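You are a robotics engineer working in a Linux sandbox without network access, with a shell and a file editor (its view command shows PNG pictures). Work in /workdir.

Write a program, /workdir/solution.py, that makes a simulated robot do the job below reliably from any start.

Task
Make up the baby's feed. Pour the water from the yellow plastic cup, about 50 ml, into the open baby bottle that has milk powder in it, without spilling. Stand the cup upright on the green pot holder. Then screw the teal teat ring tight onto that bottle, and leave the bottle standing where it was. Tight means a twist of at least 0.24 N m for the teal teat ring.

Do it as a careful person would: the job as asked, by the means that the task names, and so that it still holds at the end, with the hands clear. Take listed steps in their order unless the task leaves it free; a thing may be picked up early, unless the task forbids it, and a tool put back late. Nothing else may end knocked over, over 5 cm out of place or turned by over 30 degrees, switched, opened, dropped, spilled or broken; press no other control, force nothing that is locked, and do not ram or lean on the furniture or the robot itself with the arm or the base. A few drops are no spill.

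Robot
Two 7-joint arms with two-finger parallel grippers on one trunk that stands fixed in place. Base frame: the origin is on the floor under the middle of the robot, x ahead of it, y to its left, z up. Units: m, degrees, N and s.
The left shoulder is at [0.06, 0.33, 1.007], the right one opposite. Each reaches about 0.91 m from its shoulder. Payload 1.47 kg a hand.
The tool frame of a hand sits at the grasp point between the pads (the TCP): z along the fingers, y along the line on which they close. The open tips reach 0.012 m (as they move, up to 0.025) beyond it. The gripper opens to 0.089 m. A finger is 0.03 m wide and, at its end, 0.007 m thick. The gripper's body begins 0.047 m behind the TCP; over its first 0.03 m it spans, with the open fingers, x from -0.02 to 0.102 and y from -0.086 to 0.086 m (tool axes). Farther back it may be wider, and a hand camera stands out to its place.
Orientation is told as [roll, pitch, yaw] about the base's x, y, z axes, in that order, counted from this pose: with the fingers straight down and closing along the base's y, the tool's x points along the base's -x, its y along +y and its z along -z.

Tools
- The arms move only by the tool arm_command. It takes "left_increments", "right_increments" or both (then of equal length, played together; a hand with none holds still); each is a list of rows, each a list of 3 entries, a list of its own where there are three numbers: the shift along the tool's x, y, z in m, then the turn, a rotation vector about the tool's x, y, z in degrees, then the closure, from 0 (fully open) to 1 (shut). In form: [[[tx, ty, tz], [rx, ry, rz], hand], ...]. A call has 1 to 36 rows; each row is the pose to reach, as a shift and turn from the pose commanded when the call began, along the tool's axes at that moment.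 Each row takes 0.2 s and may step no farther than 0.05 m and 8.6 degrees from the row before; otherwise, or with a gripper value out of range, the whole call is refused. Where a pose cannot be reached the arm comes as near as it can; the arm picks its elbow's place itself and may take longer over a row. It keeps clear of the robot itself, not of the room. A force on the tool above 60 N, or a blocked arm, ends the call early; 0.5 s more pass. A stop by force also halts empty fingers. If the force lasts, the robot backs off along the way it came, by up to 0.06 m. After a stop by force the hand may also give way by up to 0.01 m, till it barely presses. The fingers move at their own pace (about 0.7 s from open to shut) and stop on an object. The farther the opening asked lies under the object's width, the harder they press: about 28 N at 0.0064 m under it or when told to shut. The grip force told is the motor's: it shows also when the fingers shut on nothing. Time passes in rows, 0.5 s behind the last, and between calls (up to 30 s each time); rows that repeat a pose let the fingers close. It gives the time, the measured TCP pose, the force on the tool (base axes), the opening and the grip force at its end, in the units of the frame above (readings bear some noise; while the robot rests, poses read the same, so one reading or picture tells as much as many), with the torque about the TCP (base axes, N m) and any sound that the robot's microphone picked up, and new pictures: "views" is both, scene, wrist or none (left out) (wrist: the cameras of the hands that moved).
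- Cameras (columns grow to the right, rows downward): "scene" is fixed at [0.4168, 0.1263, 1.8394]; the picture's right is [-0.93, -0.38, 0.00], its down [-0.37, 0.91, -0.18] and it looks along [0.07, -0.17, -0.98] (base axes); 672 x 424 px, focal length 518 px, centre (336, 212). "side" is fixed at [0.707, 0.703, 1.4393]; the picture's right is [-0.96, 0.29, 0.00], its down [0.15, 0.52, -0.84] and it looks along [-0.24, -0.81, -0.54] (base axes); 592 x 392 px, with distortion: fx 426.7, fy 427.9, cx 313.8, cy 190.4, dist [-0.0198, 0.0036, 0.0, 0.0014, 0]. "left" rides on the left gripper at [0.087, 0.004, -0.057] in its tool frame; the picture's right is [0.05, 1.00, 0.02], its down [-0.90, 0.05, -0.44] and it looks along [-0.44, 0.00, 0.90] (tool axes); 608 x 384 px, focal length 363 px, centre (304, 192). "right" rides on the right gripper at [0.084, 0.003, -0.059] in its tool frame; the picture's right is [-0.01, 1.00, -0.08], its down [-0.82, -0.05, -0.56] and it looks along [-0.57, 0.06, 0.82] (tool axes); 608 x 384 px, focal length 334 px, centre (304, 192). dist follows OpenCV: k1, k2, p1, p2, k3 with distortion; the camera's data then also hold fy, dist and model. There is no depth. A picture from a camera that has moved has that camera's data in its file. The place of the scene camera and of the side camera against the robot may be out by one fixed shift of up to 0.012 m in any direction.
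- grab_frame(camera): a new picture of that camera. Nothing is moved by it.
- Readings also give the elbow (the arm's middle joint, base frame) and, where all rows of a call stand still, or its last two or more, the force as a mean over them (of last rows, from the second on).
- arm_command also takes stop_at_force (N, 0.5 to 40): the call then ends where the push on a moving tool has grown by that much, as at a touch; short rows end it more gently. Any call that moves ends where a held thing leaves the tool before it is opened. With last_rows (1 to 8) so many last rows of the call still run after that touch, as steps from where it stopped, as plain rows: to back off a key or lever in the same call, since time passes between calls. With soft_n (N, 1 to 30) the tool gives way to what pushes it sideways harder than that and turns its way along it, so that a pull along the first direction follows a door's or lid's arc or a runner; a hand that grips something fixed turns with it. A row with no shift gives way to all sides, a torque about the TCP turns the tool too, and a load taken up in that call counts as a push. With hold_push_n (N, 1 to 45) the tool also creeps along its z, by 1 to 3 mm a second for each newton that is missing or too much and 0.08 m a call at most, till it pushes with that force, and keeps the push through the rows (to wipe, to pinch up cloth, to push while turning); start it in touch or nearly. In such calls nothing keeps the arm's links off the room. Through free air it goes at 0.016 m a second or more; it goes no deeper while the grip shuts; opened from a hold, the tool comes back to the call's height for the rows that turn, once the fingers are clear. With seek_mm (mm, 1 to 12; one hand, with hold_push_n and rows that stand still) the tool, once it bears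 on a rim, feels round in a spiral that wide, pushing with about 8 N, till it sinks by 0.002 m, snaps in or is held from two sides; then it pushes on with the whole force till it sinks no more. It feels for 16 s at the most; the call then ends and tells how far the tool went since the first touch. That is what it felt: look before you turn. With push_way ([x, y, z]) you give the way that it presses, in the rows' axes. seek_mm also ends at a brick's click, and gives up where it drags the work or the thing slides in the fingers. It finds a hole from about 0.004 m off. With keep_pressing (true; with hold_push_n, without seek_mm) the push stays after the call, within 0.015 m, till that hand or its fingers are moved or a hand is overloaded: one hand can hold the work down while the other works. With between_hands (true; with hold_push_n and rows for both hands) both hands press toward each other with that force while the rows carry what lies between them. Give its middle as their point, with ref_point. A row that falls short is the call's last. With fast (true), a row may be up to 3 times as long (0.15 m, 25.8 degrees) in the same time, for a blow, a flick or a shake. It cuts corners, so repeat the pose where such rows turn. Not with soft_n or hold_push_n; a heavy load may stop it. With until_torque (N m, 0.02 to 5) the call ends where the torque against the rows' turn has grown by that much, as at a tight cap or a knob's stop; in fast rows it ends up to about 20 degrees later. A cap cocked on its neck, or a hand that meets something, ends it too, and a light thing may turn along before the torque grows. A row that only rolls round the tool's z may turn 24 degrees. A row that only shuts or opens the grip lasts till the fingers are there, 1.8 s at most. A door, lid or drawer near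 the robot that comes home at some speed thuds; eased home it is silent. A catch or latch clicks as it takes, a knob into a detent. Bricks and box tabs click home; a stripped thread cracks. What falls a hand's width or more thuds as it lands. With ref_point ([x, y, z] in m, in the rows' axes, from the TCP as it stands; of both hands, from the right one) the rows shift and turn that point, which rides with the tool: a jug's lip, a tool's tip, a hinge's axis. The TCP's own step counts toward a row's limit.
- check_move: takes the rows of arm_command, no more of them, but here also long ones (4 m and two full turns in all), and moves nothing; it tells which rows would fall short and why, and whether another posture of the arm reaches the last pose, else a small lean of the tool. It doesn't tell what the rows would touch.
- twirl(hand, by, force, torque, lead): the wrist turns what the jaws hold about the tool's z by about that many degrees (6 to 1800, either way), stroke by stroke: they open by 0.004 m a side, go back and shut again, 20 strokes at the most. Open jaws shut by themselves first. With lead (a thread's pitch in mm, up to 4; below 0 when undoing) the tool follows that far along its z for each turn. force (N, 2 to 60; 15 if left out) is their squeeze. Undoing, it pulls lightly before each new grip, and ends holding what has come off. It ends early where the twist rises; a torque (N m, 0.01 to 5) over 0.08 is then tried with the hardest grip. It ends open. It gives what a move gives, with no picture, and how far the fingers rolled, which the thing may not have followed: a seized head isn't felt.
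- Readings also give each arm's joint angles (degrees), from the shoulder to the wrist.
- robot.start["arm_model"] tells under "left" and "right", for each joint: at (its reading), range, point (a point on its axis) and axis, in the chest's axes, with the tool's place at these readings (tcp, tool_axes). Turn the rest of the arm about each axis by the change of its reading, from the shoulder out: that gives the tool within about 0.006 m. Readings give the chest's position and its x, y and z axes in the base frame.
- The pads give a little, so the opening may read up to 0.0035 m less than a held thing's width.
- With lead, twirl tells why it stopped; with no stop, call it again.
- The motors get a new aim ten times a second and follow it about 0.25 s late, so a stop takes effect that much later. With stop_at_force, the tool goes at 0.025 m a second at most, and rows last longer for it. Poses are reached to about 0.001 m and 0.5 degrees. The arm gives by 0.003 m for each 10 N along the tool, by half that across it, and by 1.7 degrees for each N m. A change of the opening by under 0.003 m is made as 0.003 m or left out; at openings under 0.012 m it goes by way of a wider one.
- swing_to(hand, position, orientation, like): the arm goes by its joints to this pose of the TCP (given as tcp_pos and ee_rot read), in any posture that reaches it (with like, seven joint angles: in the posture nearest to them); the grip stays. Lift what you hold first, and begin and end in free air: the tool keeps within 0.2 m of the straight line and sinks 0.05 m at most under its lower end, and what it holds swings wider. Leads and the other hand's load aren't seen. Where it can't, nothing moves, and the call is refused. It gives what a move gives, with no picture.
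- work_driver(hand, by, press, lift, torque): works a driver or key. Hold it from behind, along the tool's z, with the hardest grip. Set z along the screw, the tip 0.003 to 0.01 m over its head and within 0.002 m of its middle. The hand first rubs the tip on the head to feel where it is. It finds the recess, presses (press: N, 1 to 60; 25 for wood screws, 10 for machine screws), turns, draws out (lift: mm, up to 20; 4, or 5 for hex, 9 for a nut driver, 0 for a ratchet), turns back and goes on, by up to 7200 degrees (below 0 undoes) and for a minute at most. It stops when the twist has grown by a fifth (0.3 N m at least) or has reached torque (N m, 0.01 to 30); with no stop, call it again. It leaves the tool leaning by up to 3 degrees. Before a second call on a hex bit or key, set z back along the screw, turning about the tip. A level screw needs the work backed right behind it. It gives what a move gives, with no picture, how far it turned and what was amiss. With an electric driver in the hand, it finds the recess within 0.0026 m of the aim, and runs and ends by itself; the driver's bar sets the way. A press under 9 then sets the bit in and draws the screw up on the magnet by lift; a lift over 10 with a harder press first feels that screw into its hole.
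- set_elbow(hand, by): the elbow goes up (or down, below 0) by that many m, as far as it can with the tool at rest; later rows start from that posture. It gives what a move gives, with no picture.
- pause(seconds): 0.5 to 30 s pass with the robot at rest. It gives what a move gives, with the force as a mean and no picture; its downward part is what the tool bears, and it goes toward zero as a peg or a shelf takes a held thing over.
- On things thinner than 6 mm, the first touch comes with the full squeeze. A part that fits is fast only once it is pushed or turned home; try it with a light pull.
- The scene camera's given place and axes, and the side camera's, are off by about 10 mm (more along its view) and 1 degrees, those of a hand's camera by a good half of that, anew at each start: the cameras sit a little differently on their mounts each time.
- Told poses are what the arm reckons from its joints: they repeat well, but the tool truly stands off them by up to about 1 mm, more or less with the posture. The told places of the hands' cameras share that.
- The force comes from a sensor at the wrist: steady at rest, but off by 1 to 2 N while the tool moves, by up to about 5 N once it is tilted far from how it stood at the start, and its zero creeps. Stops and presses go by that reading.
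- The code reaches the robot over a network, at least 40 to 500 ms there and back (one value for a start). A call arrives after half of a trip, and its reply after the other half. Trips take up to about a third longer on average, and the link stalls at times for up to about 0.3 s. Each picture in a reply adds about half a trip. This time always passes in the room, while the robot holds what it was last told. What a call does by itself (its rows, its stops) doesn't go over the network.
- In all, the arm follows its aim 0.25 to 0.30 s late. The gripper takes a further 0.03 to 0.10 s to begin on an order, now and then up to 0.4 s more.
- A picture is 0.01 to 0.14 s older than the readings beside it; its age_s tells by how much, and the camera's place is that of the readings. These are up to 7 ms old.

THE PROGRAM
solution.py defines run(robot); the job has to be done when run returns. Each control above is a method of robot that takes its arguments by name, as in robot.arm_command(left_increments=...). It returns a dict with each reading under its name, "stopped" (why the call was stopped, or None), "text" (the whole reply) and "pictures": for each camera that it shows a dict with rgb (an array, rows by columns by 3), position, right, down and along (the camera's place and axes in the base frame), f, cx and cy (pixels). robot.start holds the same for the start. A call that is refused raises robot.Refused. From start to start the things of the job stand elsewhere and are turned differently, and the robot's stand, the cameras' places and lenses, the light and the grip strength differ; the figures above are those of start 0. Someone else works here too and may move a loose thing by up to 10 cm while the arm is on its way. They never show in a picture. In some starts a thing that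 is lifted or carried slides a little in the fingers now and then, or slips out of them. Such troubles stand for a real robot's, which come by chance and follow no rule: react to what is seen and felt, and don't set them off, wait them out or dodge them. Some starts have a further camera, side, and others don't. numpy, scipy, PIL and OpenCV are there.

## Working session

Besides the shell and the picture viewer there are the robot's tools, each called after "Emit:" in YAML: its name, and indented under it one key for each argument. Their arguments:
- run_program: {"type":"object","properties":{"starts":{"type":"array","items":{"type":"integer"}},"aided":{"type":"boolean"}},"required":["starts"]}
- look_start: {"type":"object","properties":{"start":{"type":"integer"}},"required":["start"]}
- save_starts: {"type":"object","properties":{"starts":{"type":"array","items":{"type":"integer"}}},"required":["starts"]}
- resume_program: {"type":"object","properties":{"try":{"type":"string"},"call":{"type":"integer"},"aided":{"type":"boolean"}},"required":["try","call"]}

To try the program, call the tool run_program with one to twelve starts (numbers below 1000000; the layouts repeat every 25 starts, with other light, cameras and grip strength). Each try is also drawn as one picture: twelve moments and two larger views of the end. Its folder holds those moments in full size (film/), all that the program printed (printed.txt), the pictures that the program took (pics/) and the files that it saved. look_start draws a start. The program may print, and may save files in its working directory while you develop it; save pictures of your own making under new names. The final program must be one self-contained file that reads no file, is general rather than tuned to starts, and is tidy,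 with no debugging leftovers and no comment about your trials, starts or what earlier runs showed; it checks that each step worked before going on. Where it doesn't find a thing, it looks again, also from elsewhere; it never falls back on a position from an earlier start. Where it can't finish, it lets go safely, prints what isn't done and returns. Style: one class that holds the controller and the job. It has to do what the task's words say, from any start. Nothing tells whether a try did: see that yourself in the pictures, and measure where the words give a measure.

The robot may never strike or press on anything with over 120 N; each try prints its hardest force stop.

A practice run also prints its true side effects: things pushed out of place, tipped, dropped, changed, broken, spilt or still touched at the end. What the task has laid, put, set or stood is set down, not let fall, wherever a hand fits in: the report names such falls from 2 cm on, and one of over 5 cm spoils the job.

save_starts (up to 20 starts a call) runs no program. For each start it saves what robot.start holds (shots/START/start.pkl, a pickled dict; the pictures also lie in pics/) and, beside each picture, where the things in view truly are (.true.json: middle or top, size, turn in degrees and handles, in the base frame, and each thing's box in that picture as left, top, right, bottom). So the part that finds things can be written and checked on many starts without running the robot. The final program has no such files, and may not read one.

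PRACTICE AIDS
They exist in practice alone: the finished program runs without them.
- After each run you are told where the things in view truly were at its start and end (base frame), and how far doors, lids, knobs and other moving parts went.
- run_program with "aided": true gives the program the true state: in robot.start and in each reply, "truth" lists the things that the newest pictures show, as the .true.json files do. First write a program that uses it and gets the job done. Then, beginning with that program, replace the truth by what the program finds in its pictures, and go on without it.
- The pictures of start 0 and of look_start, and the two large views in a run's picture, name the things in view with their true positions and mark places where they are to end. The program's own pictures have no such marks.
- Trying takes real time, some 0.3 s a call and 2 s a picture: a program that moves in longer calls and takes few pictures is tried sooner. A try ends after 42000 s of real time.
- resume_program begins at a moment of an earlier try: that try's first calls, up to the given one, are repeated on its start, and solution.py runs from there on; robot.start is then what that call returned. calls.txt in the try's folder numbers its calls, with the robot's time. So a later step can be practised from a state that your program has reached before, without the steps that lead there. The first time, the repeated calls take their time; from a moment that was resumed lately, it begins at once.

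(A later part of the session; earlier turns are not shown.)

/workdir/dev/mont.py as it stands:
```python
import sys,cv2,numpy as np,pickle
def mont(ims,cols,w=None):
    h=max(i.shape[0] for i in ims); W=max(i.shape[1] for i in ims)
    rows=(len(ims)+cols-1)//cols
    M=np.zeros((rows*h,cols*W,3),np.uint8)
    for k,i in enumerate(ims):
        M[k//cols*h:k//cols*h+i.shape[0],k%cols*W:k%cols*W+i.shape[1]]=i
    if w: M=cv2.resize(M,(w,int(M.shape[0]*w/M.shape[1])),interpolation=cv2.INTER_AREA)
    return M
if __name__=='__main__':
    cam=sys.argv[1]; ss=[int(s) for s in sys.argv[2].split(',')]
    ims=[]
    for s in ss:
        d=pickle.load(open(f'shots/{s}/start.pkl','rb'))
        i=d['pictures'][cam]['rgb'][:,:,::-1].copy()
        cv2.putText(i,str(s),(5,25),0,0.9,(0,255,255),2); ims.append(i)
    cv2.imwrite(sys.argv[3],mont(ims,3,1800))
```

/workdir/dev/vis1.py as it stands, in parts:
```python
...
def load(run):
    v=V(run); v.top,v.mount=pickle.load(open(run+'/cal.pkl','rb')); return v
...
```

```bash
cd /workdir; cat dev/vis0.py dev/vis1.py dev/e6.py
```

```text
import numpy as np, cv2, pickle, time, glob, itertools
from scipy.spatial.transform import Rotation as Rot
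from scipy.optimize import least_squares
DOWN=np.diag([-1.,1,-1])
CAMS=['left','right','scene']
class V:
    def __init__(s,run):
        s.S=[p for p in pickle.load(open(run+'/shots.pkl','rb')) if p['cam']!='side']
        try: s.T,s.start=pickle.load(open(run+'/truth.pkl','rb'))
        except Exception: pass
        s.mount={c:np.zeros(6) for c in CAMS}; s.top=0.85
        for p in s.S: s.prep(p)
    def prep(s,p):
        rgb=p['rgb'].astype(np.float32); ok=np.ones(rgb.shape[:2],np.uint8)
        if p['cam']!='scene':
            h=p['cam']; t=np.array(p['read'][h+'_tcp_pos']); R=Rot.from_euler('xyz',p['read'][h+'_ee_rot'],degrees=True).as_matrix()@DOWN; w=p['read'][h+'_grip_width']/2
            for sg in(1,-1):
                c=np.array(list(itertools.product((-.02,.023),(sg*(w-.007),sg*(w+.022)),(-.03,.027))))
                cv2.fillConvexPoly(ok,cv2.convexHull(s.proj(p,c@R.T+t).astype(np.int32)),0)
        p['ok']=ok>0
        sm=cv2.GaussianBlur(rgb,(0,0),1.0)+4; L=np.log(sm); ch=L-L.mean(2,keepdims=True); c=ch[p['ok']][::7]; m=np.zeros(3)
        for r in(0.25,0.15,0.1): m=np.median(c[np.linalg.norm(c-m,axis=1)<r],0)
        p['wb']=rgb/np.exp(m).astype(np.float32); p['hsv']=cv2.cvtColor((sm/np.exp(m)).astype(np.float32),cv2.COLOR_RGB2HSV); p['grey']=rgb.mean(2)
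        g=np.log(p['grey']+15); t=cv2.GaussianBlur(g,(0,0),0.8)-cv2.GaussianBlur(g,(0,0),4)
        p['log']=g
    def pose(s,p,m=None):
        m=s.mount[p['cam']] if m is None else m
        C=np.stack([p['right'],p['down'],p['along']],1)
        return p['position']+C@m[:3],C@Rot.from_rotvec(m[3:]).as_matrix()
    def proj(s,p,X):
        o,C=s.pose(p); d=(np.asarray(X)-o)@C
        return d[...,:2]/np.maximum(d[...,2:],1e-3)*p['f']+[p['cx']+OFF,p['cy']+OFF]
    def hit(s,p,uv,z,m=None):
        o,C=s.pose(p,m); d=(np.asarray(uv)-[p['cx']+OFF,p['cy']+OFF])/p['f']@C[:,:2].T+C[:,2]
        return o+d*((z-o[2])/d[...,2:])
    def sample(s,p,img,X):
        uv=s.proj(p,X).astype(np.float32); return cv2.remap(img,uv[...,0],uv[...,1],cv2.INTER_LINEAR,borderValue=0)
    def grid(s,res,z):
        x,y=np.meshgrid(np.arange(0.1,1.2,res),np.arange(-0.9,0.9,res),indexing='ij'); return np.stack([x,y,np.full_like(x,z)],-1)
    def ortho(s,p,G,res,plain=True):
        m=p['ok']&(p['hsv'][...,1]<0.22) if plain else p['ok']
        ok=(s.sample(p,cv2.erode(m.astype(np.float32),np.ones((7,7))),G)>0.99).astype(np.float32); g=s.sample(p,p['log'],G)*ok
        bl=lambda sg: cv2.GaussianBlur(g,(0,0),sg/res)/(cv2.GaussianBlur(ok,(0,0),sg/res)+1e-6)
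        return np.tanh((bl(0.0012)-bl(0.006))/0.05)*ok,ok
    def calibrate(s):
        for res,reach,scale in((0.003,14,0.004),(0.0015,5,0.0005)):
            G=s.grid(res,s.top); O=[s.ortho(p,G,res) for p in s.S]; w=12 if res>0.002 else 16
            full=[cv2.blur(o[1],(2*w+1,)*2)>0.97 for o in O]; M=[]; e=w+reach; st=int(0.045/res)
            for i,j in itertools.combinations(range(len(O)),2):
                A=[];Bq=[]
                for r,c in np.argwhere((full[i]&full[j])[e:-e:st,e:-e:st])*st+e:
                    sc=cv2.matchTemplate(O[j][0][r-e:r+e+1,c-e:c+e+1],O[i][0][r-w:r+w+1,c-w:c+w+1],cv2.TM_CCOEFF_NORMED)
                    a,b=np.unravel_index(sc.argmax(),sc.shape)
                    if sc[a,b]<0.55 or min(a,b)==0 or max(a,b)==2*reach: continue
                    n=sc[a-1:a+2,b-1:b+2]; g=np.array([n[2,1]-n[0,1],n[1,2]-n[1,0]])/2; x=(n[2,2]+n[0,0]-n[0,2]-n[2,0])/4
                    Hs=-np.array([[n[2,1]+n[0,1]-2*n[1,1],x],[x,n[1,2]+n[1,0]-2*n[1,1]]]); ev=np.linalg.eigvalsh(Hs)
                    if ev[0]<0.3*ev[1]: continue
                    d=(np.array([a,b])-reach+np.linalg.solve(Hs,g))*res; A.append(G[r,c]); Bq.append(G[r,c]+[*d,0])
                if A: M.append((s.S[i],s.proj(s.S[i],A),s.S[j],s.proj(s.S[j],Bq)))
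            def f(x):
                m=dict(zip(CAMS,x[1:].reshape(3,6)))
                return np.concatenate([(s.hit(a,u,x[0],m[a['cam']])-s.hit(b,v,x[0],m[b['cam']]))[:,:2].ravel() for a,u,b,v in M]+[x[1:]*scale/0.02])
            x=np.r_[s.top,*[s.mount[c] for c in CAMS]]
            r=least_squares(f,x,loss='cauchy',f_scale=scale,max_nfev=25); x=r.x
            s.top=x[0]; s.mount=dict(zip(CAMS,x[1:].reshape(3,6)))
            s.info=(len(r.fun)//2,round(np.median(np.abs(r.fun))*1000,2),[sum(len(u) for a,u,b,v in M if c in(a['cam'],b['cam'])) for c in CAMS])
OFF=-0.5
if __name__=='__main__':
    np.set_printoptions(precision=1,suppress=True,linewidth=200)
    for run in sorted(glob.glob('runs/012_*')):
        t=time.time(); v=V(run); v.calibrate()
        print(run[9:],round(time.time()-t,1),v.info,'top err',round((v.top-v.T['baby bottle']['foot_top_z'][0])*1000,1),*[v.mount[c]*1000 for c in CAMS[:2]])
        pickle.dump((v.top,v.mount),open(run+'/cal.pkl','wb'))
import sys; sys.path.insert(0,'dev')
from vis0 import *
from mont import mont
from scipy import ndimage as ndi
def load(run):
    v=V(run); v.top,v.mount=pickle.load(open(run+'/cal.pkl','rb')); return v
def disc(r): return cv2.getStructuringElement(cv2.MORPH_ELLIPSE,(2*r+1,)*2)
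def seen_at(s,z,res):
    G=s.grid(res,s.top+z); O=[s.ortho(p,G,res,z==0) for p in s.S]
    OK=np.array([o[1] for o in O]); bl=lambda a,sg=0.007: cv2.GaussianBlur(a,(0,0),sg/res)
    if z==0:
        B=[]
        for p,ok in zip(s.S,OK):
            g=s.sample(p,p['log'],G); B.append((g>np.median(p['log'])+0.5)*ok)
        OK=OK*(cv2.dilate(cv2.morphologyEx((np.sum(B,0)>0.7*OK.sum(0)).astype(np.uint8),cv2.MORPH_OPEN,disc(4)),disc(3))==0)
    T=np.array([o[0]/np.sqrt(bl(o[0]**2,0.004)+1e-3) for o in O])*OK; W=OK.copy()
    for it in range(2):
        tot=(T*W).sum(0); N=[]
        for t,w,ok in zip(T,W,OK):
            c=(tot-t*w)*ok; N.append(bl(t*c)/np.sqrt(bl(t*t)*bl(c*c)+1e-4)*ok)
        N=np.array(N); W=(np.clip(N,0.1,1)**2*OK).astype(np.float32)
    seen=[]
    for n in N:
        m=cv2.morphologyEx((n>0.6).astype(np.uint8),cv2.MORPH_OPEN,disc(3)); k,lab,st,_=cv2.connectedComponentsWithStats(m)
        seen.append(((st[:,4]>(0.08 if z==0 else 0.06)**2/res**2)[lab]&(m>0)).astype(np.uint8))
    return seen,G
def relief(s):
    res=0.0025; zs=np.arange(0.005,0.22,0.01); free=None
    for lev in(0,0.012):
        seen,G=seen_at(s,lev,res); g=G[::2,::2]
        if lev==0: bare=np.any(seen,0)[::2,::2]; free=np.zeros((len(zs),*g.shape[:2]),np.uint8)
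        for i,z in enumerate(zs):
            if z<lev: continue
            for p,m in zip(s.S,seen):
                o,_=s.pose(p); k=(o[2]-s.top-lev)/(o[2]-s.top-z); q=((o[:2]+(g[...,:2]-o[:2])*k-G[0,0,:2])/res).astype(np.float32)
                free[i]+=cv2.remap(m,q[...,1],q[...,0],cv2.INTER_NEAREST)
    lab,k=ndi.label(bare); bare=lab==1+np.argmax(np.bincount(lab.ravel())[1:])
    xy=g[bare][:,:2]; best=[]
    for a in np.radians(np.arange(-70,70,0.5)):
        n=np.array([np.cos(a),np.sin(a)]); d=xy@n; e=np.percentile(d,0.3); best.append(((d<e+0.02).sum(),a,e))
    _,a,e=max(best); depth=g[...,:2]@[np.cos(a),np.sin(a)]-e
    occ=(depth>0.015).astype(np.uint8); H=np.zeros(g.shape[:2])
    for i,z in enumerate(zs):
        occ=cv2.morphologyEx(occ&(free[i]==0)&(depth>-0.01),cv2.MORPH_OPEN,disc(1)); H[occ>0]=z+0.01; occ=cv2.dilate(occ,disc(1))
    return H,depth
if __name__=='__main__':
    ims=[]
    for run in sorted(glob.glob('runs/012_*')):
        v=load(run); t=time.time(); H,depth=relief(v)
        im=cv2.applyColorMap((H/0.23*255).astype(np.uint8),cv2.COLORMAP_TURBO); im[(depth<0)&(H==0)]=60
        for n,t in v.T.items():
            px=lambda c:(int((c[1]+0.9)/.005),int((c[0]-0.1)/.005))
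            if 'size' in t and t['size'][2]>0.013: cv2.circle(im,px(t['centre']),int(min(t['size'][:2])/2/.005),(255,255,255))
            if n=='electric kettle': cv2.circle(im,px(t['handles'][0]),3,(255,255,255))
        cv2.putText(im,run[9:],(5,20),0,0.6,(255,255,255),1); ims.append(cv2.resize(im,None,fx=1.3,fy=1.3))
    cv2.imwrite('dev/m1.png',mont(ims,4))
def run(robot):
    b=B(robot); H=('left','right'); K={h:Kin(robot.start,h) for h in H}; sh={h:K[h].pt[0] for h in H}
    def pose(h,a,r,z,head,dip): return np.array([sh[h][0]+r*np.cos(np.radians(a)),sh[h][1]+r*np.sin(np.radians(a)),z]),aim(head,dip)
    def park(h):
        q=[-50,-30,0,97,0,97,0]; p,R,_,_=K[h].fk(np.radians(q)); b.swing(h,p[0],R[0],q)
    for h in H: park(h)
    b.shot('scene')
    c=np.mean([b.T[n]['centre'] for n in('plastic cup','baby bottle','pot holder')],0)
    for h,s in zip(H,(-1,1)):
        ac=s*np.degrees(np.arctan2(*(c-sh[h])[1::-1])); ac=min(ac,48)
        for da,r,z,dh,dip in [(-42,0.52,1.27,0,48),(-28,0.62,1.20,55,60),(-16,0.68,1.27,0,52),(-10,0.45,1.18,0,32),(0,0.63,1.17,-45,75),(12,0.56,1.25,0,52)]:
            a=s*(ac+da); p,R=pose(h,a,r,z,a+s*dh,dip); q,e=K[h].ik(np.radians([ac+da,0,0,90,0,60,0]),p,R,30)
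            b.swing(h,p,R,np.degrees(q[0])); b.shot(h)
            if np.abs(b.last[h+'_joint angles']-np.degrees(q[0])).max()>20: print('off',h,da,np.degrees(q).round(),b.last[h+'_joint angles'])
        park(h)
    b.save(); pickle.dump((b.T,{k:v for k,v in robot.start.items() if k!='pictures'}),open('truth.pkl','wb'))
```

```bash
cd /workdir; cat dev/e7.py; cat dev/t4.py; cat dev/mont.py
```

```text
PAR=[(0,6,5,2),(0,10,5,2),(0,2,5,2),(0,6,5,5),(0,10,5,5),(0,6,5,12),(3,6,5,3),(0,6,12,3),(0,13,5,3),(0,6,5,1),(0,-2,5,3),(5,8,4,3)]
def run(robot):
    b=B(robot); import os,re
    key=int(abs(robot.start['left_tcp_pos'][2])*1e4+abs(robot.start['right_tcp_pos'][2])*1e4)
    lat,back,up,rate=PAR[KEYS.index(key)]
    bo,cu=[b.foot(n) for n in('baby bottle','plastic cup')]
    h='left'; R=aim(-47,25); fw=aim(-47,0)[:,2]
    g=cu+Z*0.06-fw*0.007
    b.swing('right',[0.27,-0.58,1.27],aim(-50,75),[-50,-30,0,97,0,97,0])
    b.swing(h,g-R[:,2]*0.06+Z*0.12,R,[47,0,0,110,0,30,0])
    b.go(h,g-R[:,2]*0.06); b.shot('scene')
    if np.linalg.norm(b.foot('plastic cup')-cu)>0.003: print('moved',b.foot('plastic cup')-cu); return
    b.go(h,g,step=0.015); b.grip(h,1-0.060/0.0887)
    b.go(h,g+Z*0.12); b.shot(h); p,Rm=b.meas(h); c=np.array(b.T['plastic cup']['centre']); inh=Rm.T@(c-p)
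    R=aim(-40,25); d=np.cross(Z,aim(-40,0)[:,2]); lip=R@inh+d*0.0365+Z*0.05; bo=b.foot('baby bottle')
    def at(t):
        Q=about(np.cross(Z,d),t); L=bo+Z*(0.092+np.interp(t,[0,55,68],[0.12,0.016,up/1e3]))-d*np.interp(t,[0,55],[0.02,back/1e3])+np.cross(Z,d)*lat/1e3
        return L-Q@lip,Q@R
    b.go(h,*at(0)); b.follow(h,[at(t) for t in np.linspace(3,60,20)]); b.shot(h)
    p,Rm=b.meas(h); slid=Rm.T@(np.array(b.T['plastic cup']['centre'])-p)-inh
    b.follow(h,[at(t) for t in np.arange(60,76,rate*0.2)]); b.shot(h)
    b.follow(h,[at(t) for t in np.arange(76,92,rate*0.2)]+[at(t) for t in np.arange(92,106,1)]); b.shot(h)
    b.follow(h,[at(t) for t in np.linspace(100,0,18)])
    b.go(h,bo+Z*0.2-fw*0.07); b.shot(h,(lat,back,up,rate))
    print((lat,back,up,rate),(inh*1000).round(1),(slid*1000).round(1))
    b.save()
import sys,re; sys.path.insert(0,'dev')
from vis1 import *; from kin0 import *
st=pickle.load(open('shots/0/start.pkl','rb')); k=Kin(st,'right'); q0=np.array(st['right_joint angles']); out=[]
for l in open('runs/007_start0/printed.txt'):
    a=[np.array(x.split(),float) for x in re.findall(r'\[(.*?)\]',l)]; ok='got' in l
    p,R,P,A=k.fk(np.radians(np.linspace(q0,a[0],20))); lo=min(p[0,2],p[-1,2])
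    out.append((round(P[:,5,2].min()-lo,2),round(P[-1,5,2]-lo,2),round(P[0,5,2]-lo,2),round(R[-1,2,2],2),int(a[0][4]),int(a[0][5]),'REFUSED' if not ok else 'OTHER' if np.abs(a[1]).max()>40 else ''))
    if ok: q0=a[0]+a[1]
for o in sorted(out)[:22]: print(*o)
print([o for o in sorted(out)[22:] if o[-1]])
def spheres(k,q):
    p,R,P,A=[x[0] for x in k.fk(np.radians(q))]; u=A[4]*np.sign(A[4]@(P[4]-P[3])); z=R[:,2]
    S=[(P[0],.07),(P[0]+(P[2]-P[0])/3,.06),(P[0]+(P[2]-P[0])*2/3,.055),(P[3],.07),(P[4]-u*.33,.06),(P[4]-u*.25,.055),(P[4]-u*.17,.05),(P[4],.045),(p-z*.27,.045),(p-z*.2,.042)]
    return S,[(P[4]+A[5]*.055,.045),(P[4]+A[5]*.04-u*.09,.045),(P[3]+A[3]*.07,.055),(P[0]+A[1]*.07,.055)]
ims=[]
for run,idx in(('008',(7,16)),('004',(28,)),('003',(6,))):
    S=pickle.load(open(f'runs/{run}_start0/shots.pkl','rb'))
    for i in idx:
        p=S[i]; im=p['rgb'][:,:,::-1].copy(); C=np.stack([p['right'],p['down'],p['along']],1)
        for h in('left','right'):
            for ss,col in zip(spheres(Kin(st,h),p['read'][h+'_joint angles']),((0,0,255),(255,0,0))):
                for c,r in ss+[(np.array([0,0,zz]),.025) for zz in(.8,1,1.2)]:
                    d=(c-p['position'])@C; cv2.circle(im,(int(p['cx']+p['f']*d[0]/d[2]),int(p['cy']+p['f']*d[1]/d[2])),int(p['f']*r/d[2]),col)
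        ims.append(im)
cv2.imwrite('dev/m1.png',mont(ims,2))
import sys,cv2,numpy as np,pickle
def mont(ims,cols,w=None):
    h=max(i.shape[0] for i in ims); W=max(i.shape[1] for i in ims)
    rows=(len(ims)+cols-1)//cols
    M=np.zeros((rows*h,cols*W,3),np.uint8)
    for k,i in enumerate(ims):
        M[k//cols*h:k//cols*h+i.shape[0],k%cols*W:k%cols*W+i.shape[1]]=i
    if w: M=cv2.resize(M,(w,int(M.shape[0]*w/M.shape[1])),interpolation=cv2.INTER_AREA)
    return M
if __name__=='__main__':
    cam=sys.argv[1]; ss=[int(s) for s in sys.argv[2].split(',')]
    ims=[]
    for s in ss:
        d=pickle.load(open(f'shots/{s}/start.pkl','rb'))
        i=d['pictures'][cam]['rgb'][:,:,::-1].copy()
        cv2.putText(i,str(s),(5,25),0,0.9,(0,255,255),2); ims.append(i)
    cv2.imwrite(sys.argv[3],mont(ims,3,1800))
```

```bash
cd /workdir; cat dev/tab.py; python dev/tab.py 2>&1 | head -40; python - <<'E'
import pickle
st=pickle.load(open('shots/0/start.pkl','rb'))
print(st.keys()); print(st['arm_model'])
T,_=pickle.load(open('runs/012_start0/truth.pkl','rb'))
for k,v in T.items(): print(v)
E
```

```text
import json,glob,pickle,os
for s in range(40):
    T={}
    for f in glob.glob(f'shots/{s}/pics/*.true.json'):
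        for t in json.load(open(f))['things']:
            T.setdefault(t['name'],t).setdefault('cams',[]).append(os.path.basename(f)[4:6])
    d=pickle.load(open(f'shots/{s}/start.pkl','rb'))
    print(s,len(d['pictures']),d['left_tcp_pos'],d['right_tcp_pos'],d['pictures']['scene']['position'], [n for n in T if n not in('baby bottle','plastic cup','pot holder','teal teat ring')])
    print('    ',' | '.join(f"{n[:4]} {T[n]['centre'][:2]} {[int(x*1000) for x in T[n]['size']]}" for n in ('baby bottle','plastic cup','pot holder','teal teat ring') if n in T), T['baby bottle']['foot_top_z'])
0 4 [0.3605, 0.1534, 1.2506] [0.3327, -0.2073, 1.1769] [0.4168 0.1263 1.8394] []
     baby [0.619, -0.03] [53, 53, 92] | plas [0.481, -0.121] [74, 72, 100] | pot  [0.645, 0.214] [179, 198, 12] | teal [0.537, -0.205] [46, 46, 54] [0.854, 0.946]
1 4 [0.319, 0.0299, 1.1496] [0.307, -0.2427, 1.2724] [ 0.3607 -0.0065  1.8705] ['kettle switch', 'jar lid']
     baby [0.609, -0.259] [53, 53, 92] | plas [0.415, 0.072] [74, 72, 100] | pot  [0.67, 0.179] [181, 200, 12] | teal [0.545, -0.203] [46, 46, 54] [0.846, 0.938]
2 4 [0.319, 0.0317, 1.1558] [0.3017, -0.2498, 1.2142] [0.6771 0.0031 1.8826] ['kettle switch']
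     baby [0.707, -0.244] [53, 53, 92] | plas [0.573, -0.164] [74, 72, 100] | pot  [0.515, 0.212] [177, 196, 12] [0.853, 0.945]
3 4 [0.3064, 0.0937, 1.2667] [0.3404, -0.1923, 1.2651] [ 0.7419 -0.1631  1.8372] []
     baby [0.561, -0.134] [53, 53, 92] | plas [0.498, -0.25] [74, 72, 100] | pot  [0.704, 0.227] [176, 194, 12] [0.85, 0.942]
4 4 [0.3791, 0.1004, 1.1734] [0.3042, -0.2467, 1.2698] [0.58   0.0722 1.9134] ['milk powder jar', 'measuring scoop', 'jar lid']
     baby [0.786, -0.171] [53, 53, 92] | plas [0.432, -0.246] [74, 72, 100] | pot  [0.821, 0.161] [170, 188, 11] [0.845, 0.937]
5 4 [0.3801, 0.0932, 1.2001] [0.347, -0.1811, 1.2595] [ 0.5421 -0.098   1.8369] []
     baby [0.52, -0.152] [53, 53, 92] | plas [0.568, -0.031] [74, 72, 100] | pot  [0.568, 0.297] [171, 190, 11] [0.85, 0.942]
6 4 [0.2615, 0.3814, 1.2657] [0.317, 0.0476, 1.1554] [0.3633 0.597  1.8895] []
     baby [0.715, 0.515] [53, 53, 92] | plas [0.458, 0.343] [74, 72, 100] | pot  [0.275, 0.536] [181, 201, 12] [0.853, 0.945]
7 4 [0.3679, 0.1349, 1.1979] [0.3522, -0.1714, 1.2274] [0.7109 0.2742 1.8196] ['kettle lid']
     baby [0.515, -0.113] [53, 53, 92] | plas [0.58, 0.092] [74, 72, 100] | pot  [0.653, 0.254] [170, 188, 11] | teal [0.519, -0.199] [46, 46, 54] [0.847, 0.939]
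8 4 [0.3179, 0.0344, 1.1548] [0.3497, -0.3552, 1.2266] [ 0.6942 -0.1925  1.823 ] ['kettle switch']
     baby [0.47, -0.292] [53, 53, 92] | plas [0.453, -0.073] [74, 72, 100] | pot  [0.588, 0.126] [182, 201, 12] | teal [0.567, -0.307] [46, 46, 54] [0.852, 0.944]
9 4 [0.2878, 0.1412, 1.2574] [0.3472, -0.1814, 1.239] [0.6689 0.0869 1.9015] ['kettle switch']
     baby [0.812, -0.097] [53, 53, 92] | plas [0.519, 0.064] [74, 72, 100] | pot  [0.792, 0.264] [175, 194, 12] [0.859, 0.951]
10 4 [0.3483, 0.1791, 1.2432] [0.3513, -0.1733, 1.1866] [0.8652 0.3326 1.8434] []
     baby [0.885, -0.032] [53, 53, 92] | plas [0.612, -0.03] [74, 72, 100] | pot  [0.804, 0.276] [181, 200, 12] | teal [0.619, -0.198] [46, 46, 54] [0.851, 0.943]
11 4 [0.3694, 0.1305, 1.1723] [0.3164, -0.2306, 1.2154] [0.5952 0.2257 1.8181] []
     baby [0.574, -0.157] [53, 53, 92] | plas [0.496, -0.015] [74, 72, 100] | pot  [0.635, 0.223] [181, 201, 12] [0.84, 0.932]
12 4 [0.3126, 0.0691, 1.2321] [0.3367, -0.2001, 1.2258] [0.6467 0.2639 1.82  ] []
     baby [0.471, -0.149] [53, 53, 92] | plas [0.582, 0.034] [74, 72, 100] | pot  [0.645, 0.228] [175, 193, 12] | teal [0.498, -0.219] [46, 46, 54] [0.841, 0.933]
13 4 [0.3789, 0.0999, 1.1874] [0.3209, -0.2251, 1.2701] [0.5801 0.0903 1.848 ] ['jar lid']
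     baby [0.491, -0.05] [53, 53, 92] | plas [0.446, -0.17] [74, 72, 100] | pot  [0.428, 0.235] [181, 200, 12] [0.854, 0.946]
14 4 [0.3566, 0.1625, 1.2634] [0.3485, -0.1783, 1.2292] [0.6575 0.3031 1.9139] ['kettle lid', 'jar lid']
     baby [0.815, -0.042] [53, 53, 92] | plas [0.416, 0.033] [74, 72, 100] | pot  [0.607, 0.288] [180, 199, 12] | teal [0.441, -0.2] [46, 46, 54] [0.853, 0.945]
15 4 [0.3568, 0.1618, 1.2302] [0.3056, -0.0956, 1.258] [0.8584 0.0694 1.8534] ['kettle switch']
     baby [0.821, 0.093] [53, 53, 92] | plas [0.575, -0.001] [74, 72, 100] | pot  [0.496, 0.326] [168, 186, 11] [0.851, 0.943]
16 4 [0.3773, 0.107, 1.1874] [0.3421, -0.1915, 1.1804] [0.516  0.0472 1.8286] []
     baby [0.536, -0.178] [53, 53, 92] | plas [0.474, 0.034] [74, 72, 100] | pot  [0.517, 0.228] [182, 201, 12] | teal [0.622, -0.165] [46, 46, 54] [0.842, 0.934]
17 4 [0.3558, 0.1623, 1.1825] [0.3506, -0.1748, 1.1776] [0.425  0.0272 1.9546] []
     baby [0.914, -0.152] [53, 53, 92] | plas [0.51, 0.127] [74, 72, 100] | pot  [0.727, 0.338] [169, 187, 11] | teal [0.651, -0.166] [46, 46, 54] [0.846, 0.938]
18 4 [0.3188, -0.0327, 1.1448] [0.2558, -0.3857, 1.2658] [ 0.7421 -0.2525  1.8811] ['kettle switch', 'kettle lid']
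     baby [0.711, -0.562] [53, 53, 92] | plas [0.487, -0.32] [74, 72, 100] | pot  [0.608, -0.127] [178, 197, 12] | teal [0.321, -0.524] [46, 46, 54] [0.842, 0.934]
19 4 [0.375, 0.1136, 1.2372] [0.2849, -0.1466, 1.2805] [0.5913 0.0818 1.902 ] []
     baby [0.784, -0.174] [53, 53, 92] | plas [0.442, -0.063] [74, 72, 100] | pot  [0.457, 0.183] [176, 195, 12] [0.854, 0.946]
dict_keys(['stopped', 'text', 'time_s', 'left_tcp_pos', 'left_ee_rot', 'left_force', 'left_ft_torque', 'left_grip_width', 'left_grasp_force', 'left_joint angles', 'left_elbow', 'right_tcp_pos', 'right_ee_rot', 'right_force', 'right_ft_torque', 'right_grip_width', 'right_grasp_force', 'right_joint angles', 'right_elbow', 'chest position', 'chest axes', 'pictures', 'arm_model'])
{'left': {'at': [78.12, -18.42, -33.64, 83.25, -10.91, 111.82, -138.24], 'range': [[-175.0, 175.0], [-116.0, 118.0], [-175.0, 175.0], [-3.0, 181.0], [-175.0, 175.0], [-95.0, 178.0], [-175.0, 175.0]], 'point': [[0.06, 0.33, 0.0], [0.06, 0.33, 0.0], [0.0409, 0.4206, 0.278], [0.0779, 0.386, 0.2918], [0.3036, 0.2041, 0.4901], [0.3036, 0.2041, 0.4901], [0.3604, 0.1535, 0.3932]], 'axis': [[0.0, 0.0, -1.0], [0.9786, 0.2059, 0.0], [0.0651, -0.3093, -0.9487], [0.7065, 0.6857, -0.1751], [-0.6922, 0.618, -0.3728], [0.6659, 0.7461, 0.0005], [-0.0012, 0.0004, 1.0]], 'slides': [False, False, False, False, False, False, False], 'tcp': [0.3606, 0.1534, 0.2434], 'tool_axes': [[-1.0, -0.0001, -0.0012], [-0.0001, 1.0, -0.0004], [0.0012, -0.0004, -1.0]]}, 'right': {'at': [67.04, -35.11, -25.31, 109.04, -14.65, 103.0, -137.42], 'range': [[-175.0, 175.0], [-116.0, 118.0], [-175.0, 175.0], [-3.0, 181.0], [-175.0, 175.0], [-95.0, 178.0], [-175.0, 175.0]], 'point': [[0.06, -0.33, 0.0], [0.06, -0.33, 0.0], [-0.0057, -0.4852, 0.2397], [0.0301, -0.4582, 0.267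], [0.2768, -0.2583, 0.417], [0.2768, -0.2583, 0.417], [0.3328, -0.207, 0.3199]], 'axis': [[0.0, 0.0, 1.0], [-0.9208, 0.3901, 0.0], [-0.2244, -0.5295, 0.8181], [-0.6959, 0.6747, 0.2459], [0.718, 0.6588, 0.2246], [-0.676, 0.7369, -0.0006], [0.0001, -0.0007, -1.0]], 'slides': [False, False, False, False, False, False, False], 'tcp': [0.3328, -0.2071, 0.1701], 'tool_axes': [[-1.0, 0.0009, -0.0001], [0.0009, 1.0, -0.0007], [0.0001, -0.0007, -1.0]]}}
{'name': 'plastic cup', 'centre': [0.481, -0.121, 0.904], 'size': [0.074, 0.072, 0.1], 'yaw': 179.0, 'tilt': 0, 'foot_top_z': [0.854, 0.954]}
{'name': 'baby bottle', 'centre': [0.619, -0.03, 0.9], 'size': [0.053, 0.053, 0.092], 'yaw': 118.0, 'tilt': 0, 'foot_top_z': [0.854, 0.946]}
{'name': 'pot holder', 'centre': [0.645, 0.214, 0.86], 'size': [0.179, 0.198, 0.012], 'yaw': 109.0, 'tilt': 0, 'foot_top_z': [0.853, 0.866]}
{'name': 'teal teat ring', 'centre': [0.537, -0.205, 0.881], 'size': [0.046, 0.046, 0.054], 'yaw': -100.0, 'tilt': 0, 'foot_top_z': [0.854, 0.908]}
{'name': 'onion end', 'centre': [0.583, 0.543, 0.872], 'size': [0.039, 0.037, 0.012], 'yaw': -43.0, 'tilt': 0, 'foot_top_z': [0.866, 0.878]}
{'name': 'lemon peel', 'centre': [0.659, 0.51, 0.872], 'size': [0.056, 0.034, 0.013], 'yaw': -88.0, 'tilt': 0, 'foot_top_z': [0.866, 0.879]}
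{'name': 'chopping board', 'centre': [0.645, 0.545, 0.86], 'size': [0.34, 0.24, 0.012], 'yaw': -112.0, 'tilt': 0, 'foot_top_z': [0.854, 0.866]}
{'name': 'milk powder jar', 'centre': [0.788, 0.002, 0.901], 'size': [0.091, 0.091, 0.094], 'yaw': -38.0, 'tilt': 0, 'foot_top_z': [0.854, 0.948]}
{'name': 'measuring scoop', 'centre': [0.803, 0.016, 0.894], 'size': [0.079, 0.026, 0.018], 'yaw': -129.0, 'tilt': 62, 'foot_top_z': [0.855, 0.934], 'handles': [[0.806, 0.02, 0.92]]}
{'name': 'jar lid', 'centre': [0.689, -0.093, 0.861], 'size': [0.082, 0.082, 0.014], 'yaw': -32.0, 'tilt': 180, 'foot_top_z': [0.854, 0.867]}
{'name': 'kettle lid', 'centre': [0.721, -0.459, 1.038], 'moves': 'turns', 'axis': [0.82, -0.57, 0.0], 'pivot': [0.699, -0.489, 1.04], 'now': -0.0, 'shut_open': [0.0, 80.0]}
{'name': 'electric kettle', 'centre': [0.705, -0.481, 0.95], 'size': [0.22, 0.164, 0.193], 'yaw': -125.0, 'tilt': 0, 'foot_top_z': [0.854, 1.047], 'handles': [[0.65, -0.56, 0.959]]}
{'name': 'kettle switch', 'centre': [0.659, -0.546, 1.042], 'handles': [[0.654, -0.554, 1.041]], 'moves': 'turns', 'axis': [0.82, -0.57, 0.0], 'pivot': [0.668, -0.534, 1.047], 'now': 0.0, 'shut_open': [0.0, 12.0]}
{'name': 'baby bottle hood', 'centre': [0.982, -0.248, 0.879], 'size': [0.052, 0.05, 0.05], 'yaw': -91.0, 'tilt': 0, 'foot_top_z': [0.854, 0.903]}
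```

```bash
cd /workdir; python - <<'E'
import sys; sys.path.insert(0,'dev')
import pickle,cv2
from mont import mont
S=pickle.load(open('runs/012_start4/shots.pkl','rb'))
cv2.imwrite('dev/m1.png',mont([p['rgb'][:,:,::-1] for p in S],4,2000))
E
```

```text
(no output)
```

View /workdir/dev/m1.png

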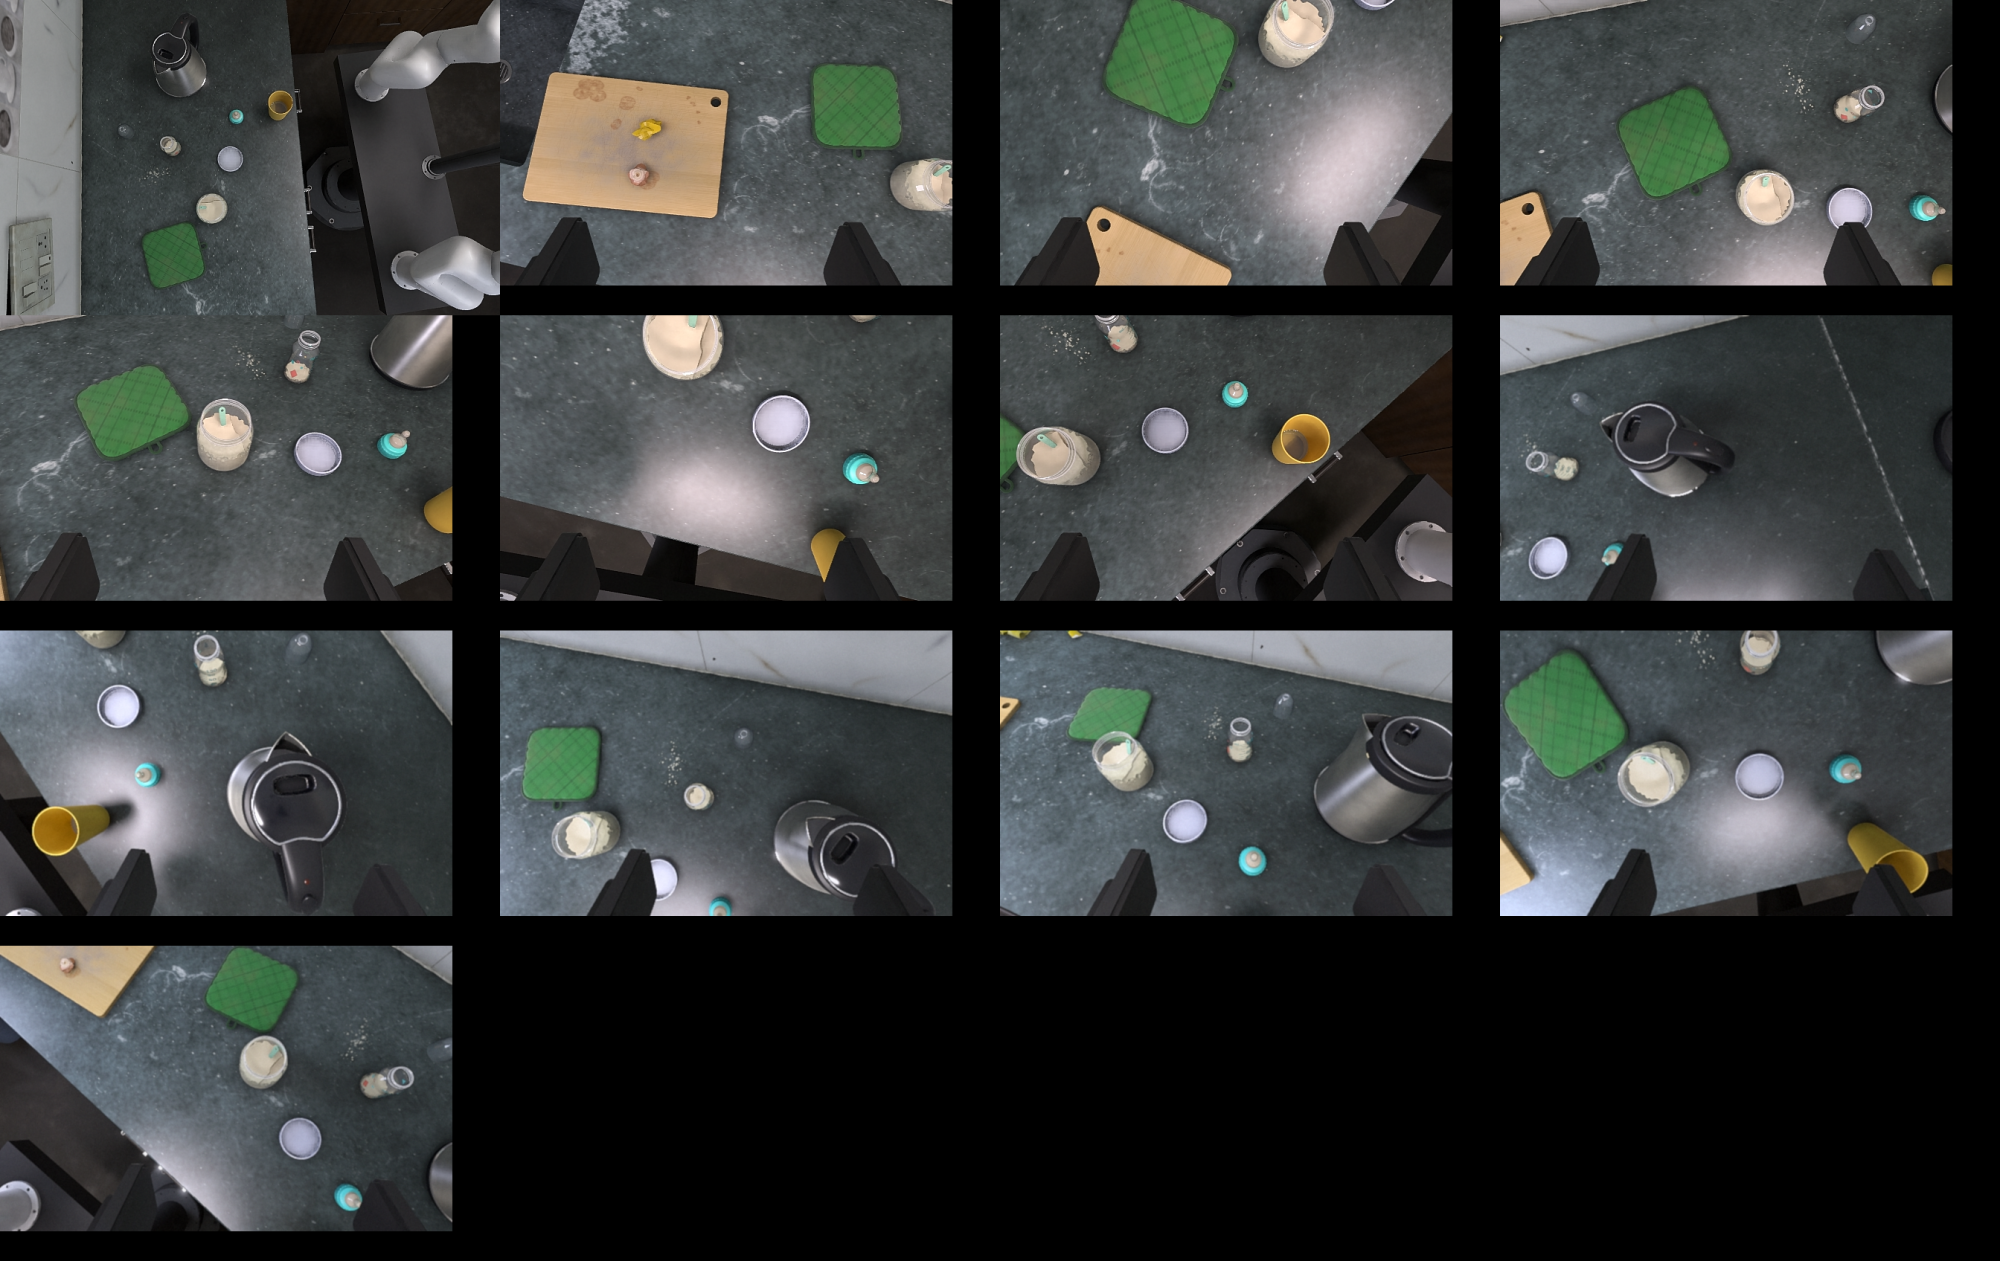

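```bash
cd /workdir; df -h . | tail -1; python - <<'E'
import sys; sys.path.insert(0,'dev')
import pickle,cv2
from mont import mont
S=[p for p in pickle.load(open('runs/008_start0/shots.pkl','rb')) if p['cam'] in('left','right')]
S+=[p for p in pickle.load(open('runs/014_start150/shots.pkl','rb')) if p['cam'] in('left','right')]
print([(i,p['cam'],p['tag']) for i,p in enumerate(S)])
cv2.imwrite('dev/m1.png',mont([p['rgb'][:,:,::-1] for p in S],4,2000))
E
```

```text
/dev/vda        252G  2.1G   80G   3% /
[(0, 'right', 'g1'), (1, 'right', 'g2'), (2, 'right', 'g3'), (3, 'right', 'g4'), (4, 'left', ''), (5, 'left', ''), (6, 'left', ''), (7, 'left', ''), (8, 'left', ''), (9, 'right', ''), (10, 'right', ''), (11, 'right', ''), (12, 'right', ''), (13, 'right', ''), (14, 'left', ''), (15, 'left', ''), (16, 'left', ''), (17, 'left', ''), (18, 'left', ''), (19, 'left', ''), (20, 'left', (3, 6, 5, 3))]
```

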